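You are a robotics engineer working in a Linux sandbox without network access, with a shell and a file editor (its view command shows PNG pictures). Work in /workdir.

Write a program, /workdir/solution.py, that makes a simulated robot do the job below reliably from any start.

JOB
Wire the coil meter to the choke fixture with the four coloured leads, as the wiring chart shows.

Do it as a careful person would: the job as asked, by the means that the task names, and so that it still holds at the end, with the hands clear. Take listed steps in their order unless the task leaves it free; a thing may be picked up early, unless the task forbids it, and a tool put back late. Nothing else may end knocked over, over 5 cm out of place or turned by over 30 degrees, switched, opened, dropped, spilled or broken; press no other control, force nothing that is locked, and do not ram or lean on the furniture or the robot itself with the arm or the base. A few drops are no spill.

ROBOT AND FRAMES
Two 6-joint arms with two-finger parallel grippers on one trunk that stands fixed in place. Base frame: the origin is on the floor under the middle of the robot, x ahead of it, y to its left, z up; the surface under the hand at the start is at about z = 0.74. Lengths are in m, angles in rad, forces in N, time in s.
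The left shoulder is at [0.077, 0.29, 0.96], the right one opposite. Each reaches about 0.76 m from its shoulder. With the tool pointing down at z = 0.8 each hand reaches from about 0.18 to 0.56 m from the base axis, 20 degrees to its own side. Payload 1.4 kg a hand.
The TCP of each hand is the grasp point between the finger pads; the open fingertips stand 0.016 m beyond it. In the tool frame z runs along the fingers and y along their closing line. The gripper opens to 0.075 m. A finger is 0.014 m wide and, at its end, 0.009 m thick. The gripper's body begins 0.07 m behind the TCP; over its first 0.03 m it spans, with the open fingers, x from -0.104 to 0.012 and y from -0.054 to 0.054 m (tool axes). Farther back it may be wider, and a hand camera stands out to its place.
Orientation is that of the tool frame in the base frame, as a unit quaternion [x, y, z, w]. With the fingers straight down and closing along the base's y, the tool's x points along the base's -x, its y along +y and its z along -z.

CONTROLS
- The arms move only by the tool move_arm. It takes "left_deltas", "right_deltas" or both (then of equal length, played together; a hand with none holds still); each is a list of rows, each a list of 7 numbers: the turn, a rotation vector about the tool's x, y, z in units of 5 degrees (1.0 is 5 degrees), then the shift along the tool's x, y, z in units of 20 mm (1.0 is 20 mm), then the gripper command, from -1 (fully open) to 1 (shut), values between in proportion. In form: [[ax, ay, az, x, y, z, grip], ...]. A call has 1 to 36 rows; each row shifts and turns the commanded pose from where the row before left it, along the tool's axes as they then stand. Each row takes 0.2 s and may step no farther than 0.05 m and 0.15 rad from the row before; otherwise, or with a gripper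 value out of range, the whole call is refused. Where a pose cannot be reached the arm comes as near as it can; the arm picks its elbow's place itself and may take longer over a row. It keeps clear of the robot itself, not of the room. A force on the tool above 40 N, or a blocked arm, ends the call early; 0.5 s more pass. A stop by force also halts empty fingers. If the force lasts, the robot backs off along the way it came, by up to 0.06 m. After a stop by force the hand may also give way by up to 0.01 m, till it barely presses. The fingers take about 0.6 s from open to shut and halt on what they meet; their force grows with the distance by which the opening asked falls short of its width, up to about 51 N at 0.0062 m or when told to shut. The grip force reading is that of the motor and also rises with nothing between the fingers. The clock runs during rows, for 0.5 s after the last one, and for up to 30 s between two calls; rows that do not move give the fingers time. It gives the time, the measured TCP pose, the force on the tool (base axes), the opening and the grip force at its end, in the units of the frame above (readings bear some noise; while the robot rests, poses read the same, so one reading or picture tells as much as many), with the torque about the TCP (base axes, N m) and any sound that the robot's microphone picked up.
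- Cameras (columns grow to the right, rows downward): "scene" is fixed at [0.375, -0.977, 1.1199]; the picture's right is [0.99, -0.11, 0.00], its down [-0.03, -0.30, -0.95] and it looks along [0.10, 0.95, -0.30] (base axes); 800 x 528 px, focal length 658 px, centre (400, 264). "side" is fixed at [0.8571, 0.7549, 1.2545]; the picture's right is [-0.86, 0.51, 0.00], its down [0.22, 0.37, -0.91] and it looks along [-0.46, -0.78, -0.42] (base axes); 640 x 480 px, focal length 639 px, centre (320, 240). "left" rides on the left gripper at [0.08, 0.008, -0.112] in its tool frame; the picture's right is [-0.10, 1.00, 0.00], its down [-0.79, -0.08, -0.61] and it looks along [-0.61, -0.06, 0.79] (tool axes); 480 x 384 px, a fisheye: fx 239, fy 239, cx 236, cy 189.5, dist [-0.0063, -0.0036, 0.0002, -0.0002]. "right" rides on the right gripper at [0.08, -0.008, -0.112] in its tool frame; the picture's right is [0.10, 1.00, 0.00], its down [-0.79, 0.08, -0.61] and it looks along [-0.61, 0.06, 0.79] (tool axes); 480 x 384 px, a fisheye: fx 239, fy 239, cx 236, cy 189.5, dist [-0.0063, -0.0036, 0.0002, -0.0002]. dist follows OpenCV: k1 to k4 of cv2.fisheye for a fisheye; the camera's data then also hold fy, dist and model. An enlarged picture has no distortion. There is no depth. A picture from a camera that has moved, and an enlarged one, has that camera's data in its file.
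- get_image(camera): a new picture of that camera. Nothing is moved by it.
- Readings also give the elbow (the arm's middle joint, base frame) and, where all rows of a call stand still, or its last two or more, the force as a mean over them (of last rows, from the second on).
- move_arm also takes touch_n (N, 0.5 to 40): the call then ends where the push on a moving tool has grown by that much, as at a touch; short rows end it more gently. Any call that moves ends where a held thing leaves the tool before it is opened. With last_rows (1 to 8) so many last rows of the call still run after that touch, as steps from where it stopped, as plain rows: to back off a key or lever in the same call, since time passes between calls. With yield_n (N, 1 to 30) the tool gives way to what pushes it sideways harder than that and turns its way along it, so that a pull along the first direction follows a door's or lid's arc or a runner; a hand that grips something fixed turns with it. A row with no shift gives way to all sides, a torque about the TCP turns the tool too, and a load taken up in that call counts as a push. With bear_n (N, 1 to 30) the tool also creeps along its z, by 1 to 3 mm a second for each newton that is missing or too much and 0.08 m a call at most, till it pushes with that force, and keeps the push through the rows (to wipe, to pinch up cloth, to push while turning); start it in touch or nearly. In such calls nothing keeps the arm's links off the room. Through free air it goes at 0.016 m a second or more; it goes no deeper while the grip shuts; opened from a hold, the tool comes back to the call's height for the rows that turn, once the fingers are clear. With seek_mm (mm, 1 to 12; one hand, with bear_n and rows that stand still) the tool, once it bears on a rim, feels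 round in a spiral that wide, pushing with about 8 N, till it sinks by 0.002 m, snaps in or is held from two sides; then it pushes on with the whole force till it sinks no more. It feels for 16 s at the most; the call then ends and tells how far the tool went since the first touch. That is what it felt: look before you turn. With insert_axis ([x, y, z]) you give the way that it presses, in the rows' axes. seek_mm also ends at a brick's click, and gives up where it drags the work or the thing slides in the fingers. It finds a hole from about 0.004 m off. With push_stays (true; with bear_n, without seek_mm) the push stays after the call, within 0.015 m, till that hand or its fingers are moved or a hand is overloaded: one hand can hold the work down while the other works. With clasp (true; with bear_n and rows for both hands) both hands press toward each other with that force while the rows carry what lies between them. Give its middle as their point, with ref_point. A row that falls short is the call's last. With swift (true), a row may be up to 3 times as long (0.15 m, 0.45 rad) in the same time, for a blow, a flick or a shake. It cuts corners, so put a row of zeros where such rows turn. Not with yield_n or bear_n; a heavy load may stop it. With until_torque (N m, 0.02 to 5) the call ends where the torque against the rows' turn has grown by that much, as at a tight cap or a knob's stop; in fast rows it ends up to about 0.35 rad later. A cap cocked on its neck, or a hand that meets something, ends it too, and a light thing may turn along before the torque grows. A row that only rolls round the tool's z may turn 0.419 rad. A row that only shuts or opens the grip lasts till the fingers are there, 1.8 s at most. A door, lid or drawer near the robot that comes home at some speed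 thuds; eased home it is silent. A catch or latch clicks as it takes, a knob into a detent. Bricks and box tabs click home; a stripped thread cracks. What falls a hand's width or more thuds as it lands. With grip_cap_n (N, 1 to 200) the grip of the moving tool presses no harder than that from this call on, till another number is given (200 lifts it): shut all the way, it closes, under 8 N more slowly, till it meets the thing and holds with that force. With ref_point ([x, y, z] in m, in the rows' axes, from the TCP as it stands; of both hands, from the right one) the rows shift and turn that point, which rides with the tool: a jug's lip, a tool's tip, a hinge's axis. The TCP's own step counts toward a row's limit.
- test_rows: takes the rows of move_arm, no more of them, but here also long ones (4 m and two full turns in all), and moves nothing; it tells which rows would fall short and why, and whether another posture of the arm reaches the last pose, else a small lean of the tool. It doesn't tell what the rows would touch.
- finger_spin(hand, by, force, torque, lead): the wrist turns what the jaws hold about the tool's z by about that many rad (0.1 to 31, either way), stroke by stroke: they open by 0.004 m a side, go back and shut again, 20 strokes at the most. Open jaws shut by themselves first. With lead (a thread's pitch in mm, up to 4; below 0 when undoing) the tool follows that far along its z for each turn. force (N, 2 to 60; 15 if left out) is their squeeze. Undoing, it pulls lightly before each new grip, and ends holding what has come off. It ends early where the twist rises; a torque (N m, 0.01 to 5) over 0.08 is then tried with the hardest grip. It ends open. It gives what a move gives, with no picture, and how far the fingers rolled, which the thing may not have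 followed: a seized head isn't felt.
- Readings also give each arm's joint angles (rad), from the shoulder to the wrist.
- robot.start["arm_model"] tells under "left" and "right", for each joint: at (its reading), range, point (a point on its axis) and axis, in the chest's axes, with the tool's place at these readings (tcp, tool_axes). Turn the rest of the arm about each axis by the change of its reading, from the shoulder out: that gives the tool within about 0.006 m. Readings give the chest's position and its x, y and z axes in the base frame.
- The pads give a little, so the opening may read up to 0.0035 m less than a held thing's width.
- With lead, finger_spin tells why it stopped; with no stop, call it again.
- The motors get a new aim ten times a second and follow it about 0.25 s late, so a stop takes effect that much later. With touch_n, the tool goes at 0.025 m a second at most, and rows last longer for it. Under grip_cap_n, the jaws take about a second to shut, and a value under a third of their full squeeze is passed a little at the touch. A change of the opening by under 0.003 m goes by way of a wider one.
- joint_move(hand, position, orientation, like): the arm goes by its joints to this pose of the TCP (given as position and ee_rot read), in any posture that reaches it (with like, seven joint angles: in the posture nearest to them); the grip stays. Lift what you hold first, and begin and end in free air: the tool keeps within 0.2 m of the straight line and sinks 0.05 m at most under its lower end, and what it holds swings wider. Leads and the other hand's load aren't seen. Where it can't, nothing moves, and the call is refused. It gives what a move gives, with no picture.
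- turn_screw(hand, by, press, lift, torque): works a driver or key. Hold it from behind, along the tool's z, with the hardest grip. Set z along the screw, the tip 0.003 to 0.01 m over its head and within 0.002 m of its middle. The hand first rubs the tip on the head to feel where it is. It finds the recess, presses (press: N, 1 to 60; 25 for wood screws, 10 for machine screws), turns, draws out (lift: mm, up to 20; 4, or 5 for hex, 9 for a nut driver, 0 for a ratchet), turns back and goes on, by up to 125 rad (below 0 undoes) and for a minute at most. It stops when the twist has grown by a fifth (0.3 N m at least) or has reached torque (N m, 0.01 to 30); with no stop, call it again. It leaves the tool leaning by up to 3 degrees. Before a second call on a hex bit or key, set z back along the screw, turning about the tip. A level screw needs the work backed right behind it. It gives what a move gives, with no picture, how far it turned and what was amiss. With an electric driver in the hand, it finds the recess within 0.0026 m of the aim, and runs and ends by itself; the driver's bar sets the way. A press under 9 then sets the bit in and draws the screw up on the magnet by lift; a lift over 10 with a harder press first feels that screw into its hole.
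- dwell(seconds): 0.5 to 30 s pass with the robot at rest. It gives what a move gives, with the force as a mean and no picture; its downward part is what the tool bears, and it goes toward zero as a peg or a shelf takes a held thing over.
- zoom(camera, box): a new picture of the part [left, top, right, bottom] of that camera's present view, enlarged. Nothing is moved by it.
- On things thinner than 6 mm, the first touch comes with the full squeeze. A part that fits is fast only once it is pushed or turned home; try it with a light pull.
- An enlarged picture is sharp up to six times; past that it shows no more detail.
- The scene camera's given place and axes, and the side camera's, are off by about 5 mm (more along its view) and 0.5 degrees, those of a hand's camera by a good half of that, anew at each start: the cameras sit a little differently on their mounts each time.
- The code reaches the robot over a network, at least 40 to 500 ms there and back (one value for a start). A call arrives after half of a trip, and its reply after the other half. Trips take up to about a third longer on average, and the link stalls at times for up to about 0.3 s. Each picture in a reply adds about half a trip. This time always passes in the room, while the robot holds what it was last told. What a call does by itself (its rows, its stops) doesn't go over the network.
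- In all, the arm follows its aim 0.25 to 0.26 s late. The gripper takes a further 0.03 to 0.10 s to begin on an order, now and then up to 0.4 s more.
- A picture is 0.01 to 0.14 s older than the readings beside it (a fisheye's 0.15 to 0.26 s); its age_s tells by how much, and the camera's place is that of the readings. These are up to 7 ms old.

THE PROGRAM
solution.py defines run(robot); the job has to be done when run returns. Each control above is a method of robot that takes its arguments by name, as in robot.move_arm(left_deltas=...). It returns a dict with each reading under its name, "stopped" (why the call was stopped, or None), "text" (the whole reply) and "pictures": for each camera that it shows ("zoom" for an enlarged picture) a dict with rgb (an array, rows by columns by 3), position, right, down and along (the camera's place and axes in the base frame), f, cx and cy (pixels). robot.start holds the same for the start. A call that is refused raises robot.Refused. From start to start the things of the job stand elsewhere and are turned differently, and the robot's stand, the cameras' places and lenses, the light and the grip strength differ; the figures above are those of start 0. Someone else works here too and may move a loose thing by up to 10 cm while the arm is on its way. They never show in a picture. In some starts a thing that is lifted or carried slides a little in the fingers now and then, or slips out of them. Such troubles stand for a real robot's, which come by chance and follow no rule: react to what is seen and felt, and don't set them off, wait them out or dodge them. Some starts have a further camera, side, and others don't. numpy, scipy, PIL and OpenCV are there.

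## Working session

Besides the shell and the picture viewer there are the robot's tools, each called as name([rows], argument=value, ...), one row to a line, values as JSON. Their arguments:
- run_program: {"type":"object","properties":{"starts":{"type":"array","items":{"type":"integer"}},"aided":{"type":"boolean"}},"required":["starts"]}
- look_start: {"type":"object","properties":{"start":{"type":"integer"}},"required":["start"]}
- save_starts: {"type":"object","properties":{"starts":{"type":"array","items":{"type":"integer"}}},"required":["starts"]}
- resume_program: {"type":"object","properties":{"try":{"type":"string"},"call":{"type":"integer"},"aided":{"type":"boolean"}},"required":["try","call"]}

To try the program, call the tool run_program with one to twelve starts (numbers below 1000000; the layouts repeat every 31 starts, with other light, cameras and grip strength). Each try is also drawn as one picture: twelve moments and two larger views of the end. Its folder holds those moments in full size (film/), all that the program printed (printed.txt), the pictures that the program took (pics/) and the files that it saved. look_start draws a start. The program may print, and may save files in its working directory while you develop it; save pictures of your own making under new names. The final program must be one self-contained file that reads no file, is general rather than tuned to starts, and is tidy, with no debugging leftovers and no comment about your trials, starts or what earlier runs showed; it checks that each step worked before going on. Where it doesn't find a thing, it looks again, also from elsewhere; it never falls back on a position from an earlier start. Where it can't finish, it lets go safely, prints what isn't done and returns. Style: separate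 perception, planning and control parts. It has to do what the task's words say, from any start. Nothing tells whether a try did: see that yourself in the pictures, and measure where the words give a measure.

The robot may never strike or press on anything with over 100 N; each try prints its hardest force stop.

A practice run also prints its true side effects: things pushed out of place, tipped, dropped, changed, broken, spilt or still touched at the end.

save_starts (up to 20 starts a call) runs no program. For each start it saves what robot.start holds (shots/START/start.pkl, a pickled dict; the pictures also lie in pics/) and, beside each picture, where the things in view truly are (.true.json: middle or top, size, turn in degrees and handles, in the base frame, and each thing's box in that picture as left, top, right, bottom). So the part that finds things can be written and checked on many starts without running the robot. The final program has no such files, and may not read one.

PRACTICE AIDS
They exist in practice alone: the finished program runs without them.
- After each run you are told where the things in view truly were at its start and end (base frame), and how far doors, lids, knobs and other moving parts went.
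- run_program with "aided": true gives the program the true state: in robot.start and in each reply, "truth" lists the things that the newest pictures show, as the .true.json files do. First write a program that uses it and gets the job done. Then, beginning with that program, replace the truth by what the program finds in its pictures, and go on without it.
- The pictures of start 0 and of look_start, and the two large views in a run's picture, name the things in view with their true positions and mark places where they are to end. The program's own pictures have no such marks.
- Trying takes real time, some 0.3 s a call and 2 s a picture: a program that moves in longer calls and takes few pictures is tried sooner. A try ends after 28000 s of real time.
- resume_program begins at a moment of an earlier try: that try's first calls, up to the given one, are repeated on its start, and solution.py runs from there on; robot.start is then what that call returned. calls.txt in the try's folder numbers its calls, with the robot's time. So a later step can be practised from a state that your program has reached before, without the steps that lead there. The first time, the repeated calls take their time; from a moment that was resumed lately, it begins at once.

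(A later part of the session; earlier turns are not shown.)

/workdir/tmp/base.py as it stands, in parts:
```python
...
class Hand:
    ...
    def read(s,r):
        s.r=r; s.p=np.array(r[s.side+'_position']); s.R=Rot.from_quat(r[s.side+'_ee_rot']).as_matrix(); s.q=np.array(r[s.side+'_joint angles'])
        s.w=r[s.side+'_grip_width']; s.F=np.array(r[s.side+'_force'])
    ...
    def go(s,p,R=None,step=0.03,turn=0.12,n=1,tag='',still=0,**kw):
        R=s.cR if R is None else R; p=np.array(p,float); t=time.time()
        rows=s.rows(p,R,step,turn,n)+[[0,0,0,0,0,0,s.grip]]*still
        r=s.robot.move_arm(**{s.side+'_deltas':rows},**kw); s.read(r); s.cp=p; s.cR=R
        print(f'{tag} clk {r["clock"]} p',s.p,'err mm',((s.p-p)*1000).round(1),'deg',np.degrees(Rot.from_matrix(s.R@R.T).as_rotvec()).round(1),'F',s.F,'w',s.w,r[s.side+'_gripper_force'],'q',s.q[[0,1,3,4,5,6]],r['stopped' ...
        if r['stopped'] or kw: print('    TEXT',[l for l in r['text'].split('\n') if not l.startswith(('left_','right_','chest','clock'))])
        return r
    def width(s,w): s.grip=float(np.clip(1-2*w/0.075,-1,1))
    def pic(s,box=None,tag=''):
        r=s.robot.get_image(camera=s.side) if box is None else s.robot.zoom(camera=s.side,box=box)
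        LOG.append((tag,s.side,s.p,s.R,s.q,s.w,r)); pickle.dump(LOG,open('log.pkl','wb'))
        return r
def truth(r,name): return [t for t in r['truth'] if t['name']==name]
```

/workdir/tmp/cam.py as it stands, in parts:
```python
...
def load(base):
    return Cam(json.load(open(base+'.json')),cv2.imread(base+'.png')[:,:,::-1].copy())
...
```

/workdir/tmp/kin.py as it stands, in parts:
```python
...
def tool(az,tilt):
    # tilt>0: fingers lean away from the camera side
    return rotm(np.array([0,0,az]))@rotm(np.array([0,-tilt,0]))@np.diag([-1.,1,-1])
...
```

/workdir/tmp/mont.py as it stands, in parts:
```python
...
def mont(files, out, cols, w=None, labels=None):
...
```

```bash
cd /workdir; cat tmp/mont.py tmp/t2.py tmp/t4.py tmp/t5.py; ls runs/004_start2 runs/004_start2/pics; cat runs/004_start2/printed.txt | cut -c1-260 | head -60; python -c "
import pickle
d=pickle.load(open('shots/0/start.pkl','rb'))
print(d['arm_model']['left']); print(d['text'][:1500])
import json
print(json.dumps(json.load(open('shots/0/pics/000_scene.true.json')))[:3000])
"
```

```text
import cv2, numpy as np, sys
def mont(files, out, cols, w=None, labels=None):
    ims=[cv2.imread(f) if isinstance(f,str) else f for f in files]
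    if w is None: w=ims[0].shape[1]
    h=max(int(i.shape[0]*w/i.shape[1]) for i in ims)
    rows=(len(ims)+cols-1)//cols
    M=np.zeros((rows*h,cols*w,3),np.uint8)
    for k,i in enumerate(ims):
        r=cv2.resize(i,(w,int(i.shape[0]*w/i.shape[1])),interpolation=cv2.INTER_AREA if w<i.shape[1] else cv2.INTER_CUBIC)
        if labels is not None: cv2.putText(r,str(labels[k]),(4,16),0,0.55,(0,255,255),2)
        M[k//cols*h:k//cols*h+r.shape[0],k%cols*w:k%cols*w+w]=r
    cv2.imwrite(out,M)
import sys,pickle,json
exec(open('/workdir/src/p00_head.py').read()+open('/workdir/src/p10_view.py').read())
np.set_printoptions(precision=3,suppress=True,linewidth=200)
S={c:[] for c in ('red','yellow','blue','green','table','meter','fixture','finger')}
tiles=[]
for st in range(31):
    d=pickle.load(open(f'shots/{st}/start.pkl','rb'))
    for side in ('left','right'):
        v=View(d['pictures'][side]); tool=Pose(d[side+'_position'],Rotation.from_quat(d[side+'_ee_rot']).as_matrix())
        hsv=cv2.cvtColor(v.rgb/255,cv2.COLOR_RGB2HSV)
        T=json.load(open(f'shots/{st}/pics/000_{side}.true.json'))['things']
        for t in T:
            if 'box' in t and t['name'].endswith('plug') and (t['centre'][1]>0)==(side=='left'):
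                b=t['box']; sub=hsv[max(b[1],0):b[3],max(b[0],0):b[2]].reshape(-1,3)
                if len(sub)<50: continue
                k=np.argsort(-sub[:,1]*sub[:,2])[:12]; m=np.median(sub[k],0); m[0]=(np.median((sub[k,0]+30)%360)-30)
                if m[1]>0.45: S[t['name'].split()[0]].append(m)
        S['table'].append(np.median(hsv[100:130,150:330].reshape(-1,3),0))
        if st<10 and side=='left':
            a,b=np.meshgrid(np.linspace(-0.06,0.06,600),np.linspace(0.025,-0.035,300))
            tiles.append(sample(v.rgb,v.project(tool.apply(np.stack([a*0+0.006,a,b],-1)))))
        if st<0: print(st,side,tool.local(v.pose.p),v.f,v.centre,(tool.R.T@v.pose.R)[:,2],(tool.R.T@v.pose.R)[:,0], v.rgb.shape)
for c,a in S.items():
    if a: print(c,len(a),np.percentile(a,[2,50,98],axis=0).T.tolist().__repr__()[:0],np.percentile(a,[2,50,98],axis=0).T.ravel())
sys.path.insert(0,'tmp'); from mont import mont
for t in tiles:
    for y in (-0.0375,0.0375): cv2.drawMarker(t,(int(300+y/0.0002),int((0.025-0.016)/0.0002)),(255,0,0),0,12)
mont([t[:,:,::-1].astype(np.uint8) for t in tiles[:9]],'tmp/a.png',3)
sz={}
for st in range(31):
    d=pickle.load(open(f'shots/{st}/start.pkl','rb'))
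    for side in ('left','right'):
        v=View(d['pictures'][side]); tool=Pose(d[side+'_position'],Rotation.from_quat(d[side+'_ee_rot']).as_matrix())
        sz.setdefault(side,[]).append([*tool.local(v.pose.p),v.f,*v.size,d['chest position'][2]])
for s in sz: print(s,np.min(sz[s],0),np.max(sz[s],0))
import sys,pickle,json
exec(open('/workdir/src/p00_head.py').read()+open('/workdir/src/p10_view.py').read())
np.set_printoptions(precision=2,suppress=True,linewidth=200)
off=pickle.load(open('tmp/off.pkl','rb'))
tiles=[]
for run,idx in (('004_start2',(2,3,5)),('004_start21',(3,5,9))):
    L=pickle.load(open(f'runs/{run}/log.pkl','rb')); st=int(run.split('start')[1])
    for i in idx:
        tag,side,p,R,q,w,r=L[i]; v=View(r['pictures']['zoom']); v.pose=Pose(p,R).inverse()@v.pose; v.pose.p-=off[(st,side)]-np.array([-2.4,0,-1.2])/1000
        n=np.array([0.5,0,-0.866]); a=np.array([0.866,0,0.5]); o=np.array([-0.0067,0,0.0155])+0.0065*n
        if tag=='low': o=o-0.0122*n
        s,y=np.meshgrid(np.linspace(0.04,-0.035,1500),np.linspace(-0.012,0.012,480))
        im=sample(v.rgb,v.project(o+s[...,None]*a+y[...,None]*np.array([0,1,0])))
        for k in range(0,1500,20): cv2.line(im,(k,0),(k,20 if k%100 else 45),(255,255,0))
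        cv2.putText(im,f'{st} {tag}',(10,100),0,1.2,(255,255,0),2)
        c=im[...,2]-0.5*(im[...,0]+im[...,1]); m=(c>22).astype(np.uint8); wd=m.sum(0)*0.05
        print(st,tag,'first',np.argmax(wd>6)*.05,'last>9',(1499-np.argmax(wd[::-1]>9))*.05,'last>4.6',(1499-np.argmax(wd[::-1]>4.6))*.05,wd[400::60].round(1))
        tiles.append(im[:,:,::-1].astype(np.uint8))
sys.path.insert(0,'tmp'); from mont import mont
mont(tiles,'tmp/a.png',2,900)
import sys,pickle,json
exec(open('/workdir/tmp/t1.py').read().split("if __name__")[0])
L=pickle.load(open('runs/005_start10/log.pkl','rb')); G={}
for k,tag,names in ((0,'coil meter','ABCDE'),(12,'choke fixture','12345')):
    r=L[k][-1]; v=View(r['pictures']['zoom']); m=[t for t in r['truth'] if t['name']==tag][0]; az=np.radians(m['yaw']+90)
    c=np.array(m['centre'])-0.035*bearing(az); c[2]=0.785
    g,sc=coarse(v,Pose(c,rotation(az*UP))); ps,met=fit_outline(v,v.green,outline,g,[.02]*3+[.1]*3,[4,4,3,2,2,1.5,1.5],4)
    for i,n in enumerate(names):
        a,b=np.meshgrid(np.linspace(.008,-.008,160),np.linspace(.008,-.008,160))
        im=sample(v.green,v.project(ps.apply(np.stack([b-0.025,a+(2-i)*.036,a*0],-1))))
        ink=np.clip((250-im)/(250-65),0,1); ys,xs=np.nonzero(ink>.5); print(n,(np.ptp(xs)+1)/10,(np.ptp(ys)+1)/10,(xs.min()+xs.max())/20-8,(ys.min()+ys.max())/20-8)
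        G[n]=cv2.resize(ink[ys.min():ys.max()+1,xs.min():xs.max()+1],(8,11),interpolation=cv2.INTER_AREA)
for names in ('ABCDE','12345'):
    for row in range(11): print('    "'+' '.join(''.join('#' if x>.66 else '+' if x>.33 else '.' for x in G[n][row]) for n in names)+'",')
tiles=[]
for st in (3,17,26):
    d=pickle.load(open(f'shots/{st}/start.pkl','rb')); v=View(d['pictures']['scene'])
    for z in (0.74,):
        a,b=np.meshgrid(np.linspace(0.8,-0.8,640),np.linspace(1.0,-0.2,480)); im=sample(v.rgb,v.project(np.stack([b,a,a*0+z],-1)))
        for x in np.arange(-.2,1.01,.1): cv2.putText(im,f'{x:.1f}-',(0,int((1-x)*400)+4),0,.4,(255,255,0))
        tiles.append(im[:,:,::-1].astype(np.uint8))
for st in (0,2,20):
    d=pickle.load(open(f'shots/{st}/start.pkl','rb')); v=View(d['pictures']['scene'])
    a,b=np.meshgrid(np.linspace(-0.2,0.44,640),np.linspace(1.15,0.67,480)); im=sample(v.rgb,v.project(np.stack([a,a*0-0.38,b],-1)))
    for x in np.arange(.7,1.15,.05): cv2.putText(im,f'{x:.2f}-',(0,int((1.15-x)*1000)+4),0,.4,(255,255,0))
    for x in np.arange(-.1,.41,.05): cv2.putText(im,f'|{x:.2f}',(int((x+.2)*1000),470),0,.4,(255,255,0))
    tiles.append(im[:,:,::-1].astype(np.uint8))
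sys.path.insert(0,'tmp'); from mont import mont
mont(tiles,'tmp/a.png',3)
for st in range(31):
    for c in ('scene','side','left','right'):
        for t in json.load(open(f'shots/{st}/pics/000_{c}.true.json'))['things']:
            if 'chart' in t['name'] or 'bin' in t['name']: print(st,t); break
        else: continue
        break
runs/004_start2:
calls.txt
film
film.png
log.pkl
pics
printed.txt
solution.py

runs/004_start2/pics:
000_left.json
000_left.png
000_right.json
000_right.png
000_scene.json
000_scene.png
000_side.json
000_side.png
002_left.json
002_left.png
003_zoom.json
003_zoom.png
016_zoom.json
016_zoom.png
019_zoom.json
019_zoom.png
023_zoom.json
023_zoom.png
025_zoom.json
025_zoom.png
028_left.json
028_left.png
029_zoom.json
029_zoom.png
030_scene.json
030_scene.png
031_side.json
031_side.png
033_zoom.json
033_zoom.png
034_zoom.json
034_zoom.png
above clk 2.5 p [0.2682 0.3658 0.8247] err mm [-1.8 -1.5  1.8] deg [-0.2 -0.1  0.1] F [-0.7 -0.8  0.7] w 0.0351 0.1 q [-0.211  0.644  1.855  1.159  1.655 -0.154] None 3.3s
+y clk 3.9 p [0.2689 0.367  0.8237] err mm [-1.1 -1.3  0.8] deg [-0.2  0.   0.2] F [-0.2 -0.3  0. ] w 0.0351 0.0 q [-0.215  0.649  1.85   1.159  1.656 -0.157] None 1.0s
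+y clk 4.8 p [0.2696 0.3682 0.8235] err mm [-0.4 -1.1  0.6] deg [-0.3 -0.1  0.1] F [-0.8 -1.1  0.1] w 0.0351 0.0 q [-0.218  0.651  1.847  1.159  1.656 -0.159] None 1.0s
+y clk 5.7 p [0.2697 0.3684 0.8235] err mm [-0.3 -1.9  0.6] deg [-0.3 -0.1  0.1] F [-0.4 -0.5  1.2] w 0.0351 0.1 q [-0.218  0.651  1.847  1.159  1.658 -0.161] None 1.0s
+y clk 6.6 p [0.2696 0.3698 0.8233] err mm [-0.4 -1.5  0.4] deg [-0.3 -0.1  0.1] F [-0.9 -0.9  0.4] w 0.0351 0.0 q [-0.222  0.653  1.845  1.159  1.66  -0.164] None 2.0s
-y clk 7.5 p [0.2697 0.3696 0.8234] err mm [-0.3 -0.7  0.5] deg [-0.3 -0.1  0.1] F [-0.5 -0.2 -0.6] w 0.0351 0.1 q [-0.222  0.653  1.845  1.159  1.66  -0.164] None 1.4s
-y clk 8.3 p [0.2697 0.3693 0.8234] err mm [-0.3  0.   0.5] deg [-0.3 -0.1 -0. ] F [0.2 0.2 0.1] w 0.0351 0.1 q [-0.22   0.653  1.845  1.159  1.658 -0.164] None 1.1s
-y clk 9.2 p [0.2702 0.3685 0.8235] err mm [0.2 0.2 0.6] deg [-0.2 -0.2 -0.2] F [ 1.2  0.6 -0.6] w 0.0351 0.0 q [-0.216  0.651  1.845  1.161  1.658 -0.162] None 1.1s
-y clk 10.1 p [0.2701 0.3686 0.8234] err mm [0.1 1.3 0.5] deg [-0.3 -0.1 -0. ] F [-0.3 -0.5 -1. ] w 0.0351 0.0 q [-0.216  0.653  1.845  1.161  1.658 -0.162] None 1.2s
low clk 11.2 p [0.2712 0.3689 0.7747] err mm [1.2 1.6 1.8] deg [-0.2 -0.5 -0.1] F [0.9 0.1 0.8] w 0.0351 0.1 q [-0.218  0.778  1.861  1.012  1.66  -0.161] None 1.9s
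fix clk 12.1 p [0.2691 0.3669 0.7737] err mm [0.3 1.2 0.8] deg [-0.2 -0.1 -0.1] F [0.6 0.5 0.1] w 0.0351 0.0 q [-0.213  0.778  1.871  1.009  1.658 -0.157] None 1.9s
touch clk 14.2 p [0.2686 0.3669 0.7616] err mm [-0.2  1.2 23.7] deg [-0.1  0.  -0.1] F [ 0.2 -0.3  0.8] w 0.0351 0.0 q [-0.213  0.813  1.871  0.974  1.658 -0.155] stopped in row 6 (left hand): the force on the tool changed by as much as was asked; the commande
    TEXT ["left joints allow a turn about the tool's z of: [1.92, -2.269]", "stopped in row 6 (left hand): the force on the tool changed by as much as was asked; the commanded pose now lies on the row's line, as far along as the tool got"]
zero clk 15.1 p [0.2686 0.3669 0.7616] err mm [0. 0. 0.] deg [0. 0. 0.] F [-0.8  0.5  0.2] w 0.0351 0.0 q [-0.213  0.813  1.871  0.974  1.658 -0.155] None 1.2s
up clk 16.3 p [0.2686 0.3667 0.7617] err mm [ 0.  -0.2 -1.9] deg [0. 0. 0.] F [ 0.8  0.1 -0.7] w 0.0351 0.1 q [-0.211  0.813  1.871  0.976  1.658 -0.155] None 2.1s
close clk 17.6 p [0.2686 0.3666 0.7617] err mm [ 0.  -0.3 -1.9] deg [0. 0. 0.] F [-0.6 -0.4 -0.4] w 0.0106 55.7 q [-0.211  0.813  1.871  0.976  1.66  -0.155] None 3.0s
[{'name': 'blue plug', 'centre': [0.261, 0.367, 0.747], 'size': [0.013, 0.013, 0.052], 'yaw': -93.0, 'tilt': 90, 'foot_top_z': [0.74, 0.753]}, {'name': 'blue plug', 'centre': [0.263, 0.323, 0.746], 'size': [0.013, 0.013, 0.052], 'yaw': -88.0, 'tilt': 90, 'foot
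lift clk 19.4 p [0.2688 0.3663 0.8799] err mm [ 0.2 -0.6 -3.7] deg [-0.   0.3 -0.1] F [-1.1  0.  -1. ] w 0.0106 56.1 q [-0.209  0.532  1.784  1.347  1.658 -0.154] None 4.6s
[{'name': 'blue plug', 'centre': [0.261, 0.367, 0.865], 'size': [0.013, 0.013, 0.052], 'yaw': -93.0, 'tilt': 90, 'foot_top_z': [0.858, 0.871]}, {'name': 'blue plug', 'centre': [0.262, 0.32, 0.747], 'size': [0.013, 0.013, 0.052], 'yaw': -91.0, 'tilt': 90, 'foot
hover clk 23.1 p [0.393  0.1282 0.8601] err mm [ 1.  -0.3  0.1] deg [-0.3  0.3  0.3] F [-0.4 -0.6  1.3] w 0.0106 56.1 q [ 0.682  0.129  2.567 -0.478  2.149  0.398] None 9.3s
[{'name': 'blue plug', 'centre': [0.406, 0.131, 0.85], 'size': [0.013, 0.013, 0.052], 'yaw': -91.0, 'tilt': 5, 'foot_top_z': [0.823, 0.877]}, {'name': 'blue plug', 'centre': [0.262, 0.316, 0.747], 'size': [0.013, 0.013, 0.052], 'yaw': -107.0, 'tilt': 90, 'foot
hover2 clk 25.3 p [0.3963 0.128  0.8322] err mm [ 1.3 -0.5 -0.8] deg [-0.1  0.1  0.4] F [-0.1 -1.9  1.5] w 0.0106 56.0 q [ 0.677  0.258  2.588 -0.634  2.149  0.389] None 2.9s
[{'name': 'blue plug', 'centre': [0.409, 0.13, 0.822], 'size': [0.013, 0.013, 0.052], 'yaw': -92.0, 'tilt': 5, 'foot_top_z': [0.796, 0.849]}, {'name': 'blue plug', 'centre': [0.262, 0.317, 0.747], 'size': [0.013, 0.013, 0.052], 'yaw': -108.0, 'tilt': 90, 'foot
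{'at': [0.53529, 0.26459, 0.0, 1.48615, 1.38841, 1.57062, 0.53355], 'range': [[-2.58309, 3.01942], [-1.53589, 2.05949], [0.0, 0.0], [0.03491, 3.05433], [-1.53589, 1.53589], [0.03491, 3.10669], [-2.05949, 2.05949]], 'point': [[0.06, 0.3, -0.0409], [0.0772, 0.2898, 0.0], [0.0772, 0.2898, 0.0], [0.1366, 0.2546, 0.2548], [0.3531, 0.1261, 0.27], [0.3873, 0.1059, 0.1961], [0.3534, 0.126, 0.1607]], 'axis': [[0.0, 0.0, -1.0], [0.5101, 0.8601, 0.0], [0.0, 0.0, 0.0], [0.5101, 0.8601, 0.0], [0.5101, 0.8601, 0.0], [0.8601, -0.5101, 0.0024], [-0.002, 0.0013, 1.0]], 'slides': [False, False, False, False, False, False, False], 'tcp': [0.3096, 0.1259, 0.0296], 'tool_axes': [[-1.0, 0.0017, -0.002], [0.0017, 1.0, -0.0013], [0.002, -0.0013, -1.0]]}
clock: 0.0
left_position: [0.3095, 0.126, 0.9898]
left_ee_rot: [0.001, 1.0, -0.001, 0.001]
left_force: [0.3, -0.7, -0.5]
left_torque: [0.01, 0.01, 0.02]
left_grip_width: 0.075
left_gripper_force: 0.0
left_joint angles: [0.536, 0.265, 0.0, 1.485, 1.389, 1.571, 0.534]
left_elbow: [0.1348, 0.2553, 1.2117]
right_position: [0.2872, -0.1693, 1.025]
right_ee_rot: [-0.002, 1.0, 0.003, 0.001]
right_force: [0.1, -0.6, 0.4]
right_torque: [-0.02, 0.01, 0.01]
right_grip_width: 0.075
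right_gripper_force: 0.0
right_joint angles: [0.447, 0.12, 0.0, 1.518, 1.499, 1.566, 0.443]
right_elbow: [0.1062, -0.2775, 1.2248]
chest position: [0.0, -0.0001, 0.9599]
chest axes: [[1.0, 0.0004, 0.0], [-0.0004, 1.0, 0.0], [0.0, 0.0, 1.0]]
{"time_s": 0.0, "things": [{"name": "red lead", "centre": [0.575, -0.437, 0.743], "corners": [[0.454, -0.394, 0.746], [0.659, -0.504, 0.742], [0.679, -0.473, 0.742], [0.476, -0.356, 0.746]], "top_z": 0.747, "box": [415, 416, 670, 499]}, {"name": "red plug", "centre": [0.453, -0.343, 0.746], "size": [0.013, 0.013, 0.052], "yaw": -119.0, "tilt": 90, "foot_top_z": [0.74, 0.753], "box": [386, 404, 432, 421]}, {"name": "red plug", "centre": [0.431, -0.381, 0.746], "size": [0.013, 0.013, 0.052], "yaw": -119.0, "tilt": 90, "foot_top_z": [0.74, 0.753], "box": [369, 424, 416, 442]}, {"name": "yellow lead", "centre": [0.461, 0.307, 0.743], "corners": [[0.336, 0.336, 0.746], [0.558, 0.248, 0.742], [0.571, 0.274, 0.742], [0.353, 0.377, 0.746]], "top_z": 0.747, "box": [312, 239, 394, 253]}, {"name": "yellow plug", "centre": [0.329, 0.387, 0.746], "size": [0.013, 0.013, 0.052], "yaw": -113.0, "tilt": 90, "foot_top_z": [0.74, 0.753], "box": [298, 236, 321, 243]}, {"name": "yellow plug", "centre": [0.312, 0.347, 0.746], "size": [0.013, 0.013, 0.052], "yaw": -113.0, "tilt": 90, "foot_top_z": [0.74, 0.753], "box": [289, 241, 313, 248]}, {"name": "blue lead", "centre": [0.432, 0.202, 0.743], "corners": [[0.308, 0.205, 0.746], [0.306, 0.161, 0.746], [0.545, 0.206, 0.742], [0.539, 0.24, 0.742]], "top_z": 0.747, "box": [294, 262, 354, 274]}, {"name": "blue plug", "centre": [0.282, 0.206, 0.746], "size": [0.013, 0.013, 0.052], "yaw": -93.0, "tilt": 90, "foot_top_z": [0.74, 0.753], "box": [267, 262, 296, 269]}, {"name": "blue plug", "centre": [0.28, 0.162, 0.746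], "size": [0.013, 0.013, 0.052], "yaw": -93.0, "tilt": 90, "foot_top_z": [0.74, 0.753], "box": [264, 269, 294, 277]}, {"name": "green lead", "centre": [0.425, -0.363, 0.745], "corners": [[0.299, -0.374, 0.746], [0.31, -0.417, 0.746], [0.526, -0.363, 0.746], [0.511, -0.312, 0.742]], "top_z": 0.751, "box": [264, 396, 479, 461]}, {"name": "green plug", "centre": [0.274, -0.381, 0.746], "size": [0.013, 0.013, 0.052], "yaw": -75.0, "tilt": 90, "foot_top_z": [0.74, 0.753], "box": [210, 431, 265, 449]}, {"name": "green plug", "centre": [0.285, -0.424, 0.746], "size": [0.013, 0.013, 0.052], "yaw": -75.0, "tilt": 90, "foot_top_z": [0.74, 0.753], "box": [215, 454, 273, 474]}, {"name": "coil meter", "centre": [0.487, 0.065, 0.794], "size": [0.196, 0.145, 0.108], "yaw": -90.0, "tilt": 0, "foot_top_z": [0.74, 0.848], "box": [353, 215, 453, 308]}, {"name": "choke fixture", "centre": [0.437, -0.172, 0.771], "size": [0.196, 0.145, 0.063], "yaw": -101.0, "tilt": 0, "foot_top_z": [0.74, 0.803], "box": [311, 301, 437, 386]}]}
```

View /workdir/start0/pics/000_side.png

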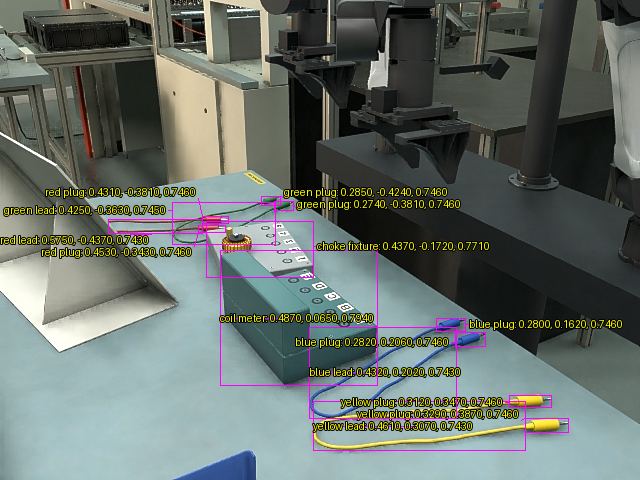

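```bash
cd /workdir; python -c "
import sys; sys.path.insert(0,'tmp')
from mont import mont
import glob
f=[f'shots/{s}/pics/000_{c}.png' for s in (0,3,7,20,24,29) for c in ('left','right')]
mont(f,'tmp/a.png',4)
"; ls shots/0/pics
```

```text
000_left.json
000_left.png
000_left.true.json
000_right.json
000_right.png
000_right.true.json
000_scene.json
000_scene.png
000_scene.true.json
000_side.json
000_side.png
000_side.true.json
```

View /workdir/tmp/a.png

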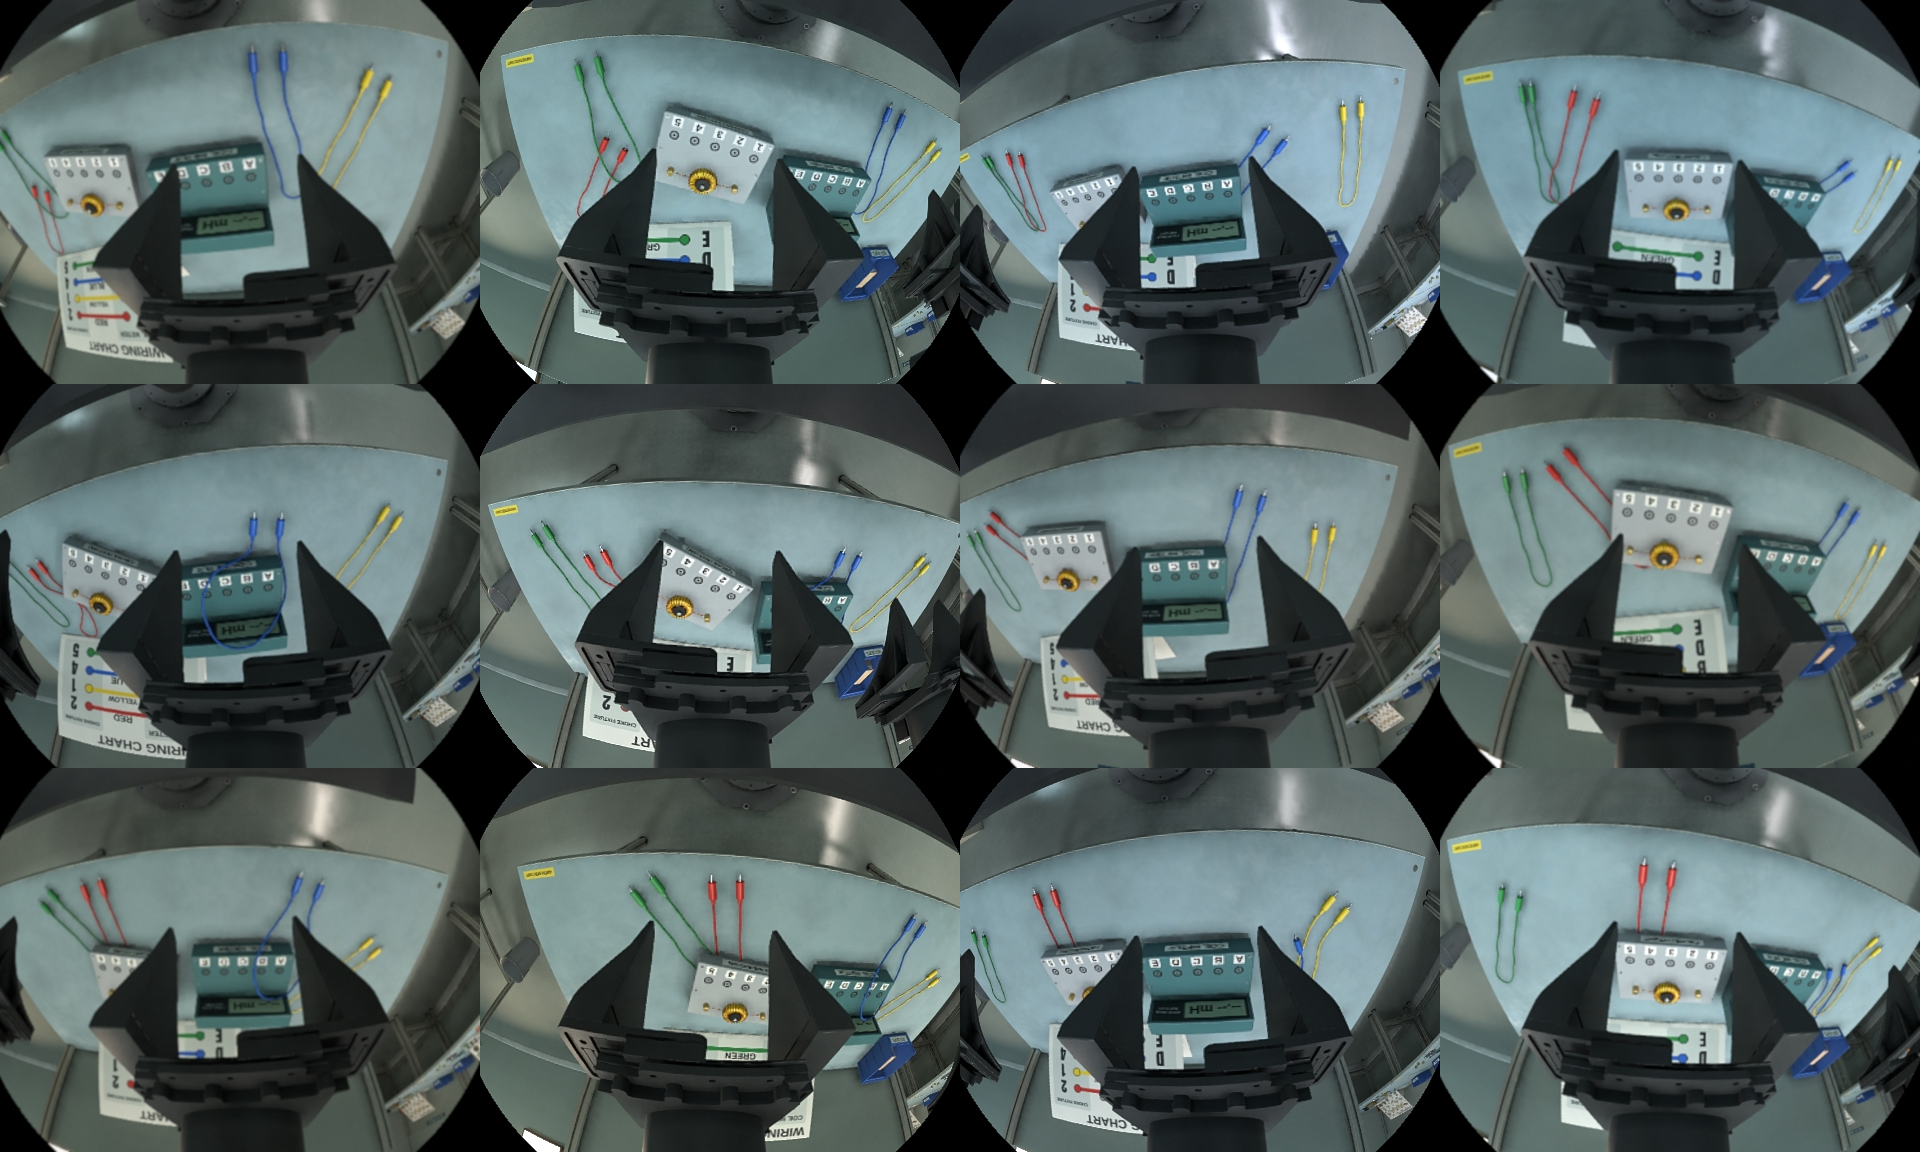

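```bash
cd /workdir; python -c "
import sys; sys.path.insert(0,'tmp')
from mont import mont
import glob
f=sorted(glob.glob('runs/004_start2/pics/0[0-3][1-9]*.png'))+sorted(glob.glob('runs/004_start2/pics/030*.png'))
print(f)
mont(f,'tmp/b.png',4,480)
"
```

```text
['runs/004_start2/pics/002_left.png', 'runs/004_start2/pics/003_zoom.png', 'runs/004_start2/pics/016_zoom.png', 'runs/004_start2/pics/019_zoom.png', 'runs/004_start2/pics/023_zoom.png', 'runs/004_start2/pics/025_zoom.png', 'runs/004_start2/pics/028_left.png', 'runs/004_start2/pics/029_zoom.png', 'runs/004_start2/pics/031_side.png', 'runs/004_start2/pics/033_zoom.png', 'runs/004_start2/pics/034_zoom.png', 'runs/004_start2/pics/030_scene.png']
```

View /workdir/tmp/b.png

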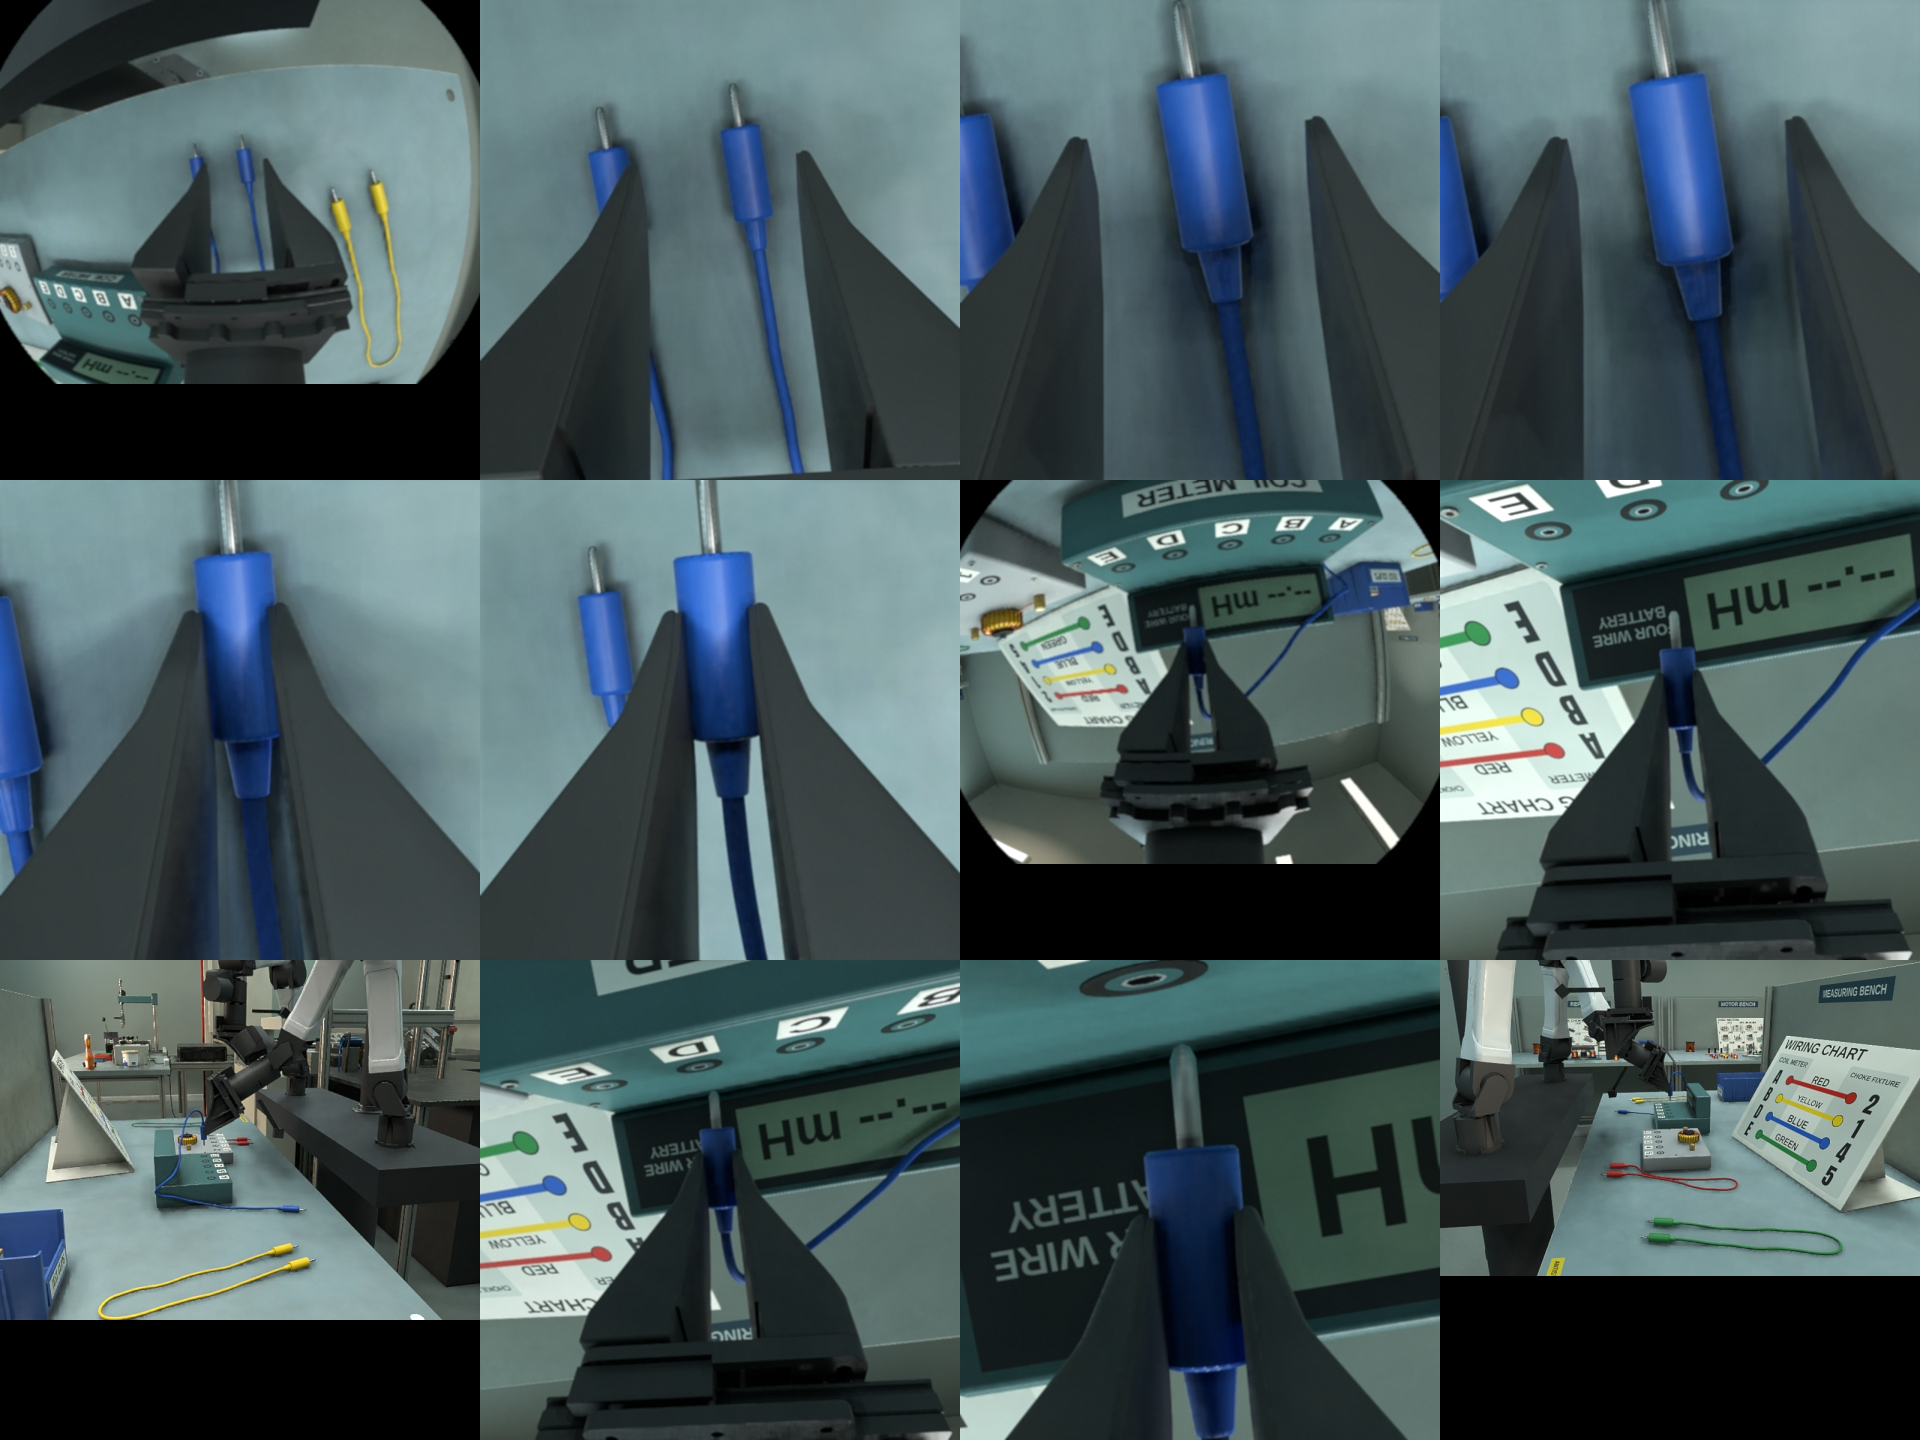

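```bash
cd /workdir; tail -8 runs/004_start2/calls.txt | cut -c1-200; cat runs/004_start2/solution.py; python -c "
import json
for t in json.load(open('shots/2/pics/000_scene.true.json'))['things']: print(t)
" | cut -c1-200
```

```text
23 23.1 s move_arm
24 23.3 s get_image
25 23.6 s zoom
26 23.9 s get_image
27 24.2 s get_image
28 25.3 s move_arm
29 25.5 s zoom
30 25.8 s zoom
import sys; sys.path.insert(0,'/workdir/tmp')
from base import *
def run(robot):
    T=robot.start; H=Hand(robot,'left')
    t=min(truth(T,'blue plug'),key=lambda t:t['centre'][0]); c=np.array(t['centre']); az=np.radians(t['yaw']+90)
    m=truth(T,'coil meter')[0]
    R=tool(az,np.radians(-30)); H.width(0.035)
    g=c+0.004*np.array([np.cos(az),np.sin(az),0])
    H.go(g-0.008*R[:,2]+[0,0,0.07],R,tag='above')
    H.pic(tag='above'); H.pic([156,110,316,270],tag='above')
    for k in range(4): H.go(H.cp+[0,0.001,0],tag='+y')
    for k in range(4): H.go(H.cp+[0,-0.001,0],tag='-y')
    H.go(g-0.008*R[:,2]+[0,0,0.02],R,tag='low')
    H.go(H.cp+[*(H.cp-H.p)[:2],0],tag='fix')
    H.pic([176,130,296,250],tag='low')
    H.go(H.cp+[0,0,-0.035],tag='touch',step=0.004,touch_n=4)
    H.cp=H.p.copy(); H.cR=H.R.copy()
    H.go(H.cp,tag='zero')
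    H.pic([176,130,296,250],tag='touch')
    H.go(H.cp+[0,0,0.002],tag='up')
    H.grip=1.0; H.go(H.cp,tag='close',still=1)
    r=H.pic([176,130,296,250],tag='closed'); print(truth(r,'blue plug'))
    H.go(H.cp+[0,0,0.12],tag='lift')
    r=H.pic([176,130,296,250],tag='lifted'); print(truth(r,'blue plug'))
    S=np.array([m['centre'][0]-0.036,m['centre'][1]-0.0365,0.785])
    R=tool(0,np.radians(60))
    H.go(S+[-0.01,0,0.075],R,tag='hover')
    r=H.pic(tag='hover'); print(truth(r,'blue plug'))
    r=H.pic([116,70,356,310],tag='hover')
    robot.get_image(camera='scene'); robot.get_image(camera='side')
    H.go(S+[-0.007,0,0.048],R,tag='hover2')
    r=H.pic([116,70,356,310],tag='hover2'); print(truth(r,'blue plug'))
    r=H.pic([186,110,286,210],tag='hover2')
{'name': 'red lead', 'centre': [0.395, -0.214, 0.743], 'corners': [[0.284, -0.183, 0.746], [0.488, -0.265, 0.742], [0.501, -0.231, 0.742], [0.288, -0.139, 0.746]], 'top_z': 0.747, 'box': [311, 342, 49
{'name': 'red plug', 'centre': [0.262, -0.137, 0.746], 'size': [0.013, 0.013, 0.052], 'yaw': -95.0, 'tilt': 90, 'foot_top_z': [0.74, 0.753], 'box': [273, 339, 315, 349]}
{'name': 'red plug', 'centre': [0.258, -0.181, 0.746], 'size': [0.013, 0.013, 0.052], 'yaw': -95.0, 'tilt': 90, 'foot_top_z': [0.74, 0.753], 'box': [267, 353, 311, 364]}
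{'name': 'yellow lead', 'centre': [0.459, 0.512, 0.743], 'corners': [[0.331, 0.5, 0.746], [0.343, 0.457, 0.746], [0.572, 0.526, 0.742], [0.566, 0.554, 0.742]], 'top_z': 0.747, 'box': [338, 226, 411, 2
{'name': 'yellow plug', 'centre': [0.306, 0.493, 0.746], 'size': [0.013, 0.013, 0.052], 'yaw': -75.0, 'tilt': 90, 'foot_top_z': [0.74, 0.753], 'box': [314, 230, 338, 236]}
{'name': 'yellow plug', 'centre': [0.318, 0.45, 0.746], 'size': [0.013, 0.013, 0.052], 'yaw': -75.0, 'tilt': 90, 'foot_top_z': [0.74, 0.753], 'box': [319, 234, 343, 241]}
{'name': 'blue lead', 'centre': [0.415, 0.35, 0.743], 'corners': [[0.288, 0.368, 0.746], [0.289, 0.324, 0.746], [0.528, 0.336, 0.742], [0.527, 0.37, 0.742]], 'top_z': 0.747, 'box': [318, 246, 357, 254
{'name': 'blue plug', 'centre': [0.262, 0.367, 0.746], 'size': [0.013, 0.013, 0.052], 'yaw': -88.0, 'tilt': 90, 'foot_top_z': [0.74, 0.753], 'box': [291, 244, 318, 250]}
{'name': 'blue plug', 'centre': [0.263, 0.323, 0.746], 'size': [0.013, 0.013, 0.052], 'yaw': -88.0, 'tilt': 90, 'foot_top_z': [0.74, 0.753], 'box': [291, 249, 318, 256]}
{'name': 'green lead', 'centre': [0.489, -0.43, 0.743], 'corners': [[0.361, -0.423, 0.746], [0.59, -0.473, 0.742], [0.597, -0.441, 0.742], [0.37, -0.38, 0.746]], 'top_z': 0.747, 'box': [393, 437, 671,
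{'name': 'green plug', 'centre': [0.345, -0.374, 0.746], 'size': [0.013, 0.013, 0.052], 'yaw': -103.0, 'tilt': 90, 'foot_top_z': [0.74, 0.753], 'box': [343, 430, 399, 446]}
{'name': 'green plug', 'centre': [0.335, -0.417, 0.746], 'size': [0.013, 0.013, 0.052], 'yaw': -103.0, 'tilt': 90, 'foot_top_z': [0.74, 0.753], 'box': [333, 456, 394, 473]}
{'name': 'choke fixture', 'centre': [0.395, -0.07, 0.771], 'size': [0.196, 0.145, 0.063], 'yaw': -91.0, 'tilt': 0, 'foot_top_z': [0.74, 0.803], 'box': [337, 278, 452, 353]}
{'name': 'coil meter', 'centre': [0.438, 0.165, 0.794], 'size': [0.196, 0.145, 0.108], 'yaw': -90.0, 'tilt': 0, 'foot_top_z': [0.74, 0.848], 'box': [356, 206, 451, 290]}
```

```bash
cd /workdir; cat > solution.py <<'EOF'
import sys; sys.path.insert(0,'/workdir/tmp')
from base import *
def show(robot,H,tag):
    r=H.pic([156,90,316,250],tag=tag)
    t=sorted(truth(r,'blue plug'),key=lambda t:-t['centre'][2])
    print(tag,[(x['centre'],x['yaw'],x['tilt']) for x in t],[(m['centre'],m['yaw']) for m in truth(r,'coil meter')])
    return r,t[0]
def run(robot):
    T=robot.start; H=Hand(robot,'left'); H.grip=1.0
    S=np.array([0.438-0.035,0.165-0.036,0.788])
    r,t=show(robot,H,'start')
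    # pin tip: 26 mm from the middle along the axis
    a=np.radians(t['yaw']); k=np.radians(t['tilt'])
    H.cp=np.array([0.395,0.1285,0.833]); H.cR=tool(0,np.radians(60))
    R=tool(0,np.radians(57))
    H.go(H.cp+[-0.004,0.0,0],R,tag='tilt')
    r,t=show(robot,H,'tilt')
    d=S-np.array(t['centre']); d[2]=0; d+= [0.0,0.002,0]
    H.go(H.cp+d+[0,0,-0.003],tag='align')
    r,t=show(robot,H,'align')
    ax=H.cR.T@np.array([0,0,-1.])
    t0=time.time()
    r=robot.move_arm(left_deltas=[[0,0,0,0,0,0,1.0]]*10,bear_n=14,seek_mm=5,insert_axis=[float(x) for x in ax]); H.read(r)
    print(r['text'],time.time()-t0)
    r,t=show(robot,H,'seek')
    robot.get_image(camera='side')
    H.cp=H.p.copy(); H.cR=H.R.copy()
    H.go(H.cp,tag='rest')
    r,t=show(robot,H,'rest')
    H.width(0.03); H.go(H.cp,tag='open',still=1)
    r,t=show(robot,H,'open')
    H.go(H.cp-0.04*H.cR[:,2],tag='back')
    r,t=show(robot,H,'back')
    robot.get_image(camera='side')
EOF
```

```text
(no output)
```

resume_program(try="004_start2", call=28, aided=true)

```text
start 2: the program ran to its end; ended at 51 s after 15 calls; force stops 0; side effects: none; picture: runs/006_start2/film.png
truly, at the start (base frame, m): red lead middle [0.395, -0.214, 0.743]; red plug middle [0.262, -0.137, 0.746], turned -95.0 degrees; red plug middle [0.258, -0.181, 0.746], turned -95.0 degrees; yellow lead middle [0.459, 0.512, 0.743]; yellow plug middle [0.306, 0.493, 0.746], turned -75.0 degrees; yellow plug middle [0.318, 0.45, 0.746], turned -75.0 degrees; blue lead middle [0.415, 0.35, 0.743]; blue plug middle [0.262, 0.367, 0.746], turned -88.0 degrees; blue plug middle [0.263, 0.323, 0.746], turned -88.0 degrees; green lead middle [0.489, -0.43, 0.743]; green plug middle [0.345, -0.374, 0.746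], turned -103.0 degrees; green plug middle [0.335, -0.417, 0.746], turned -103.0 degrees; choke fixture middle [0.395, -0.07, 0.771], turned -91.0 degrees; coil meter middle [0.438, 0.165, 0.794], turned -90.0 degrees
truly, at the end (base frame, m): red lead middle [0.395, -0.214, 0.743]; red plug middle [0.262, -0.137, 0.746], turned -95.0 degrees; red plug middle [0.258, -0.181, 0.746], turned -95.0 degrees; yellow lead middle [0.459, 0.512, 0.743]; yellow plug middle [0.306, 0.493, 0.746], turned -75.0 degrees; yellow plug middle [0.318, 0.45, 0.746], turned -75.0 degrees; blue lead middle [0.434, 0.286, 0.763]; blue plug middle [0.414, 0.134, 0.795], turned -45.0 degrees; blue plug middle [0.263, 0.32, 0.747], turned -109.0 degrees; green lead middle [0.489, -0.43, 0.743]; green plug middle [0.345, -0.374, 0.746], turned -103.0 degrees; green plug middle [0.335, -0.417, 0.746], turned -103.0 degrees; coil meter middle [0.437, 0.165, 0.794], turned -90.0 degrees; choke fixture middle [0.395, -0.07, 0.771], turned -91.0 degrees
38, 0.165, 0.794], -90.0)]
tilt clk 26.3 p [0.3892 0.1299 0.8273] err mm [-1.8  1.4 -5.7] deg [0.8 0.4 0.3] F [ 0.   0.4 -1.9] w 0.0109 55.9 q [ 0.677  0.243  2.571 -0.536  2.131  0.408] None 3.6s
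tilt [([0.401, 0.132, 0.816], -93.0, 8), ([0.262, 0.317, 0.747], -108.0, 90)] [([0.438, 0.165, 0.794], -90.0)]
align clk 27.6 p [0.3913 0.1276 0.8272] err mm [-1.7  0.1 -2.8] deg [0.6 0.2 0.1] F [-1.6  1.8  0.7] w 0.0109 56.3 q [ 0.677  0.251  2.564 -0.541  2.131  0.41 ] None 2.9s
align [([0.404, 0.13, 0.816], -93.0, 7), ([0.262, 0.317, 0.747], -108.0, 90)] [([0.438, 0.165, 0.794], -90.0)]
clock: 46.1
left_position: [0.4058, 0.1268, 0.8197]
left_ee_rot: [-0.028, 0.83, -0.071, 0.552]
left_force: [-3.1, -1.0, 8.5]
left_mean force: [-1.98, 0.74, 8.46]
left_torque: [-0.07, -0.08, -0.04]
left_grip_width: 0.0109
left_gripper_force: 55.8
left_joint angles: [0.632, 0.433, 0.0, 2.698, -1.115, 2.065, 0.384]
left_elbow: [0.1675, 0.2239, 1.2019]
right_position: [0.2619, -0.0802, 0.9892]
right_ee_rot: [-0.002, 1.0, -0.001, 0.002]
right_force: [-0.1, -0.1, -0.1]
right_mean force: [0.04, 0.01, 0.0]
right_torque: [-0.01, 0.0, -0.02]
right_grip_width: 0.0749
right_gripper_force: 0.0
right_joint angles: [0.731, 0.22, 0.0, 1.543, 1.377, 1.574, 0.73]
right_elbow: [0.121, -0.248, 1.2171]
left joints allow a turn about the tool's z of: [2.094, -1.745]
the left tool went since the first touch: [0.0057, 0.0009, -0.0025]
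chest position: [-0.0003, -0.0002, 0.96]
chest axes: [[1.0, 0.0, 0.0002], [0.0, 1.0, 0.0001], [-0.0002, -0.0001, 1.0]] 67.60361838340759
seek [([0.421, 0.125, 0.814], -94.0, 7), ([0.263, 0.32, 0.747], -108.0, 90)] [([0.438, 0.165, 0.794], -90.0)]
rest clk 47.5 p [0.4059 0.1268 0.8198] err mm [0.1 0.  0.1] deg [0. 0. 0.] F [-2.9 -0.6  8.2] w 0.0109 56.1 q [ 0.632  0.433  2.698 -1.115  2.065  0.384] None 1.9s
rest [([0.421, 0.125, 0.814], -94.0, 7), ([0.263, 0.32, 0.747], -108.0, 90)] [([0.438, 0.165, 0.794], -90.0)]
open clk 49.1 p [0.3978 0.1412 0.8011] err mm [ -8.   14.4 -18.6] deg [3.9 3.7 1.4] F [-0.6  0.8  3.9] w 0.0297 0.1 q [ 0.621  0.452  2.7   -1.047  2.084  0.374] None 4.1s
open [([0.426, 0.133, 0.794], -38.0, 90), ([0.263, 0.32, 0.747], -109.0, 90)] [([0.438, 0.165, 0.794], -90.0)]
back clk 50.5 p [0.3502 0.1543 0.8   ] err mm [-18.8  24.  -34.9] deg [7.8 8.7 1.5] F [ 0.9  0.5 -2.1] w 0.0297 0.0 q [ 0.7    0.293  2.806 -0.855  2.15   0.431] None 2.9s
back [([0.414, 0.134, 0.795], -45.0, 90), ([0.263, 0.32, 0.747], -109.0, 90)] [([0.437, 0.165, 0.794], -90.0)]
```

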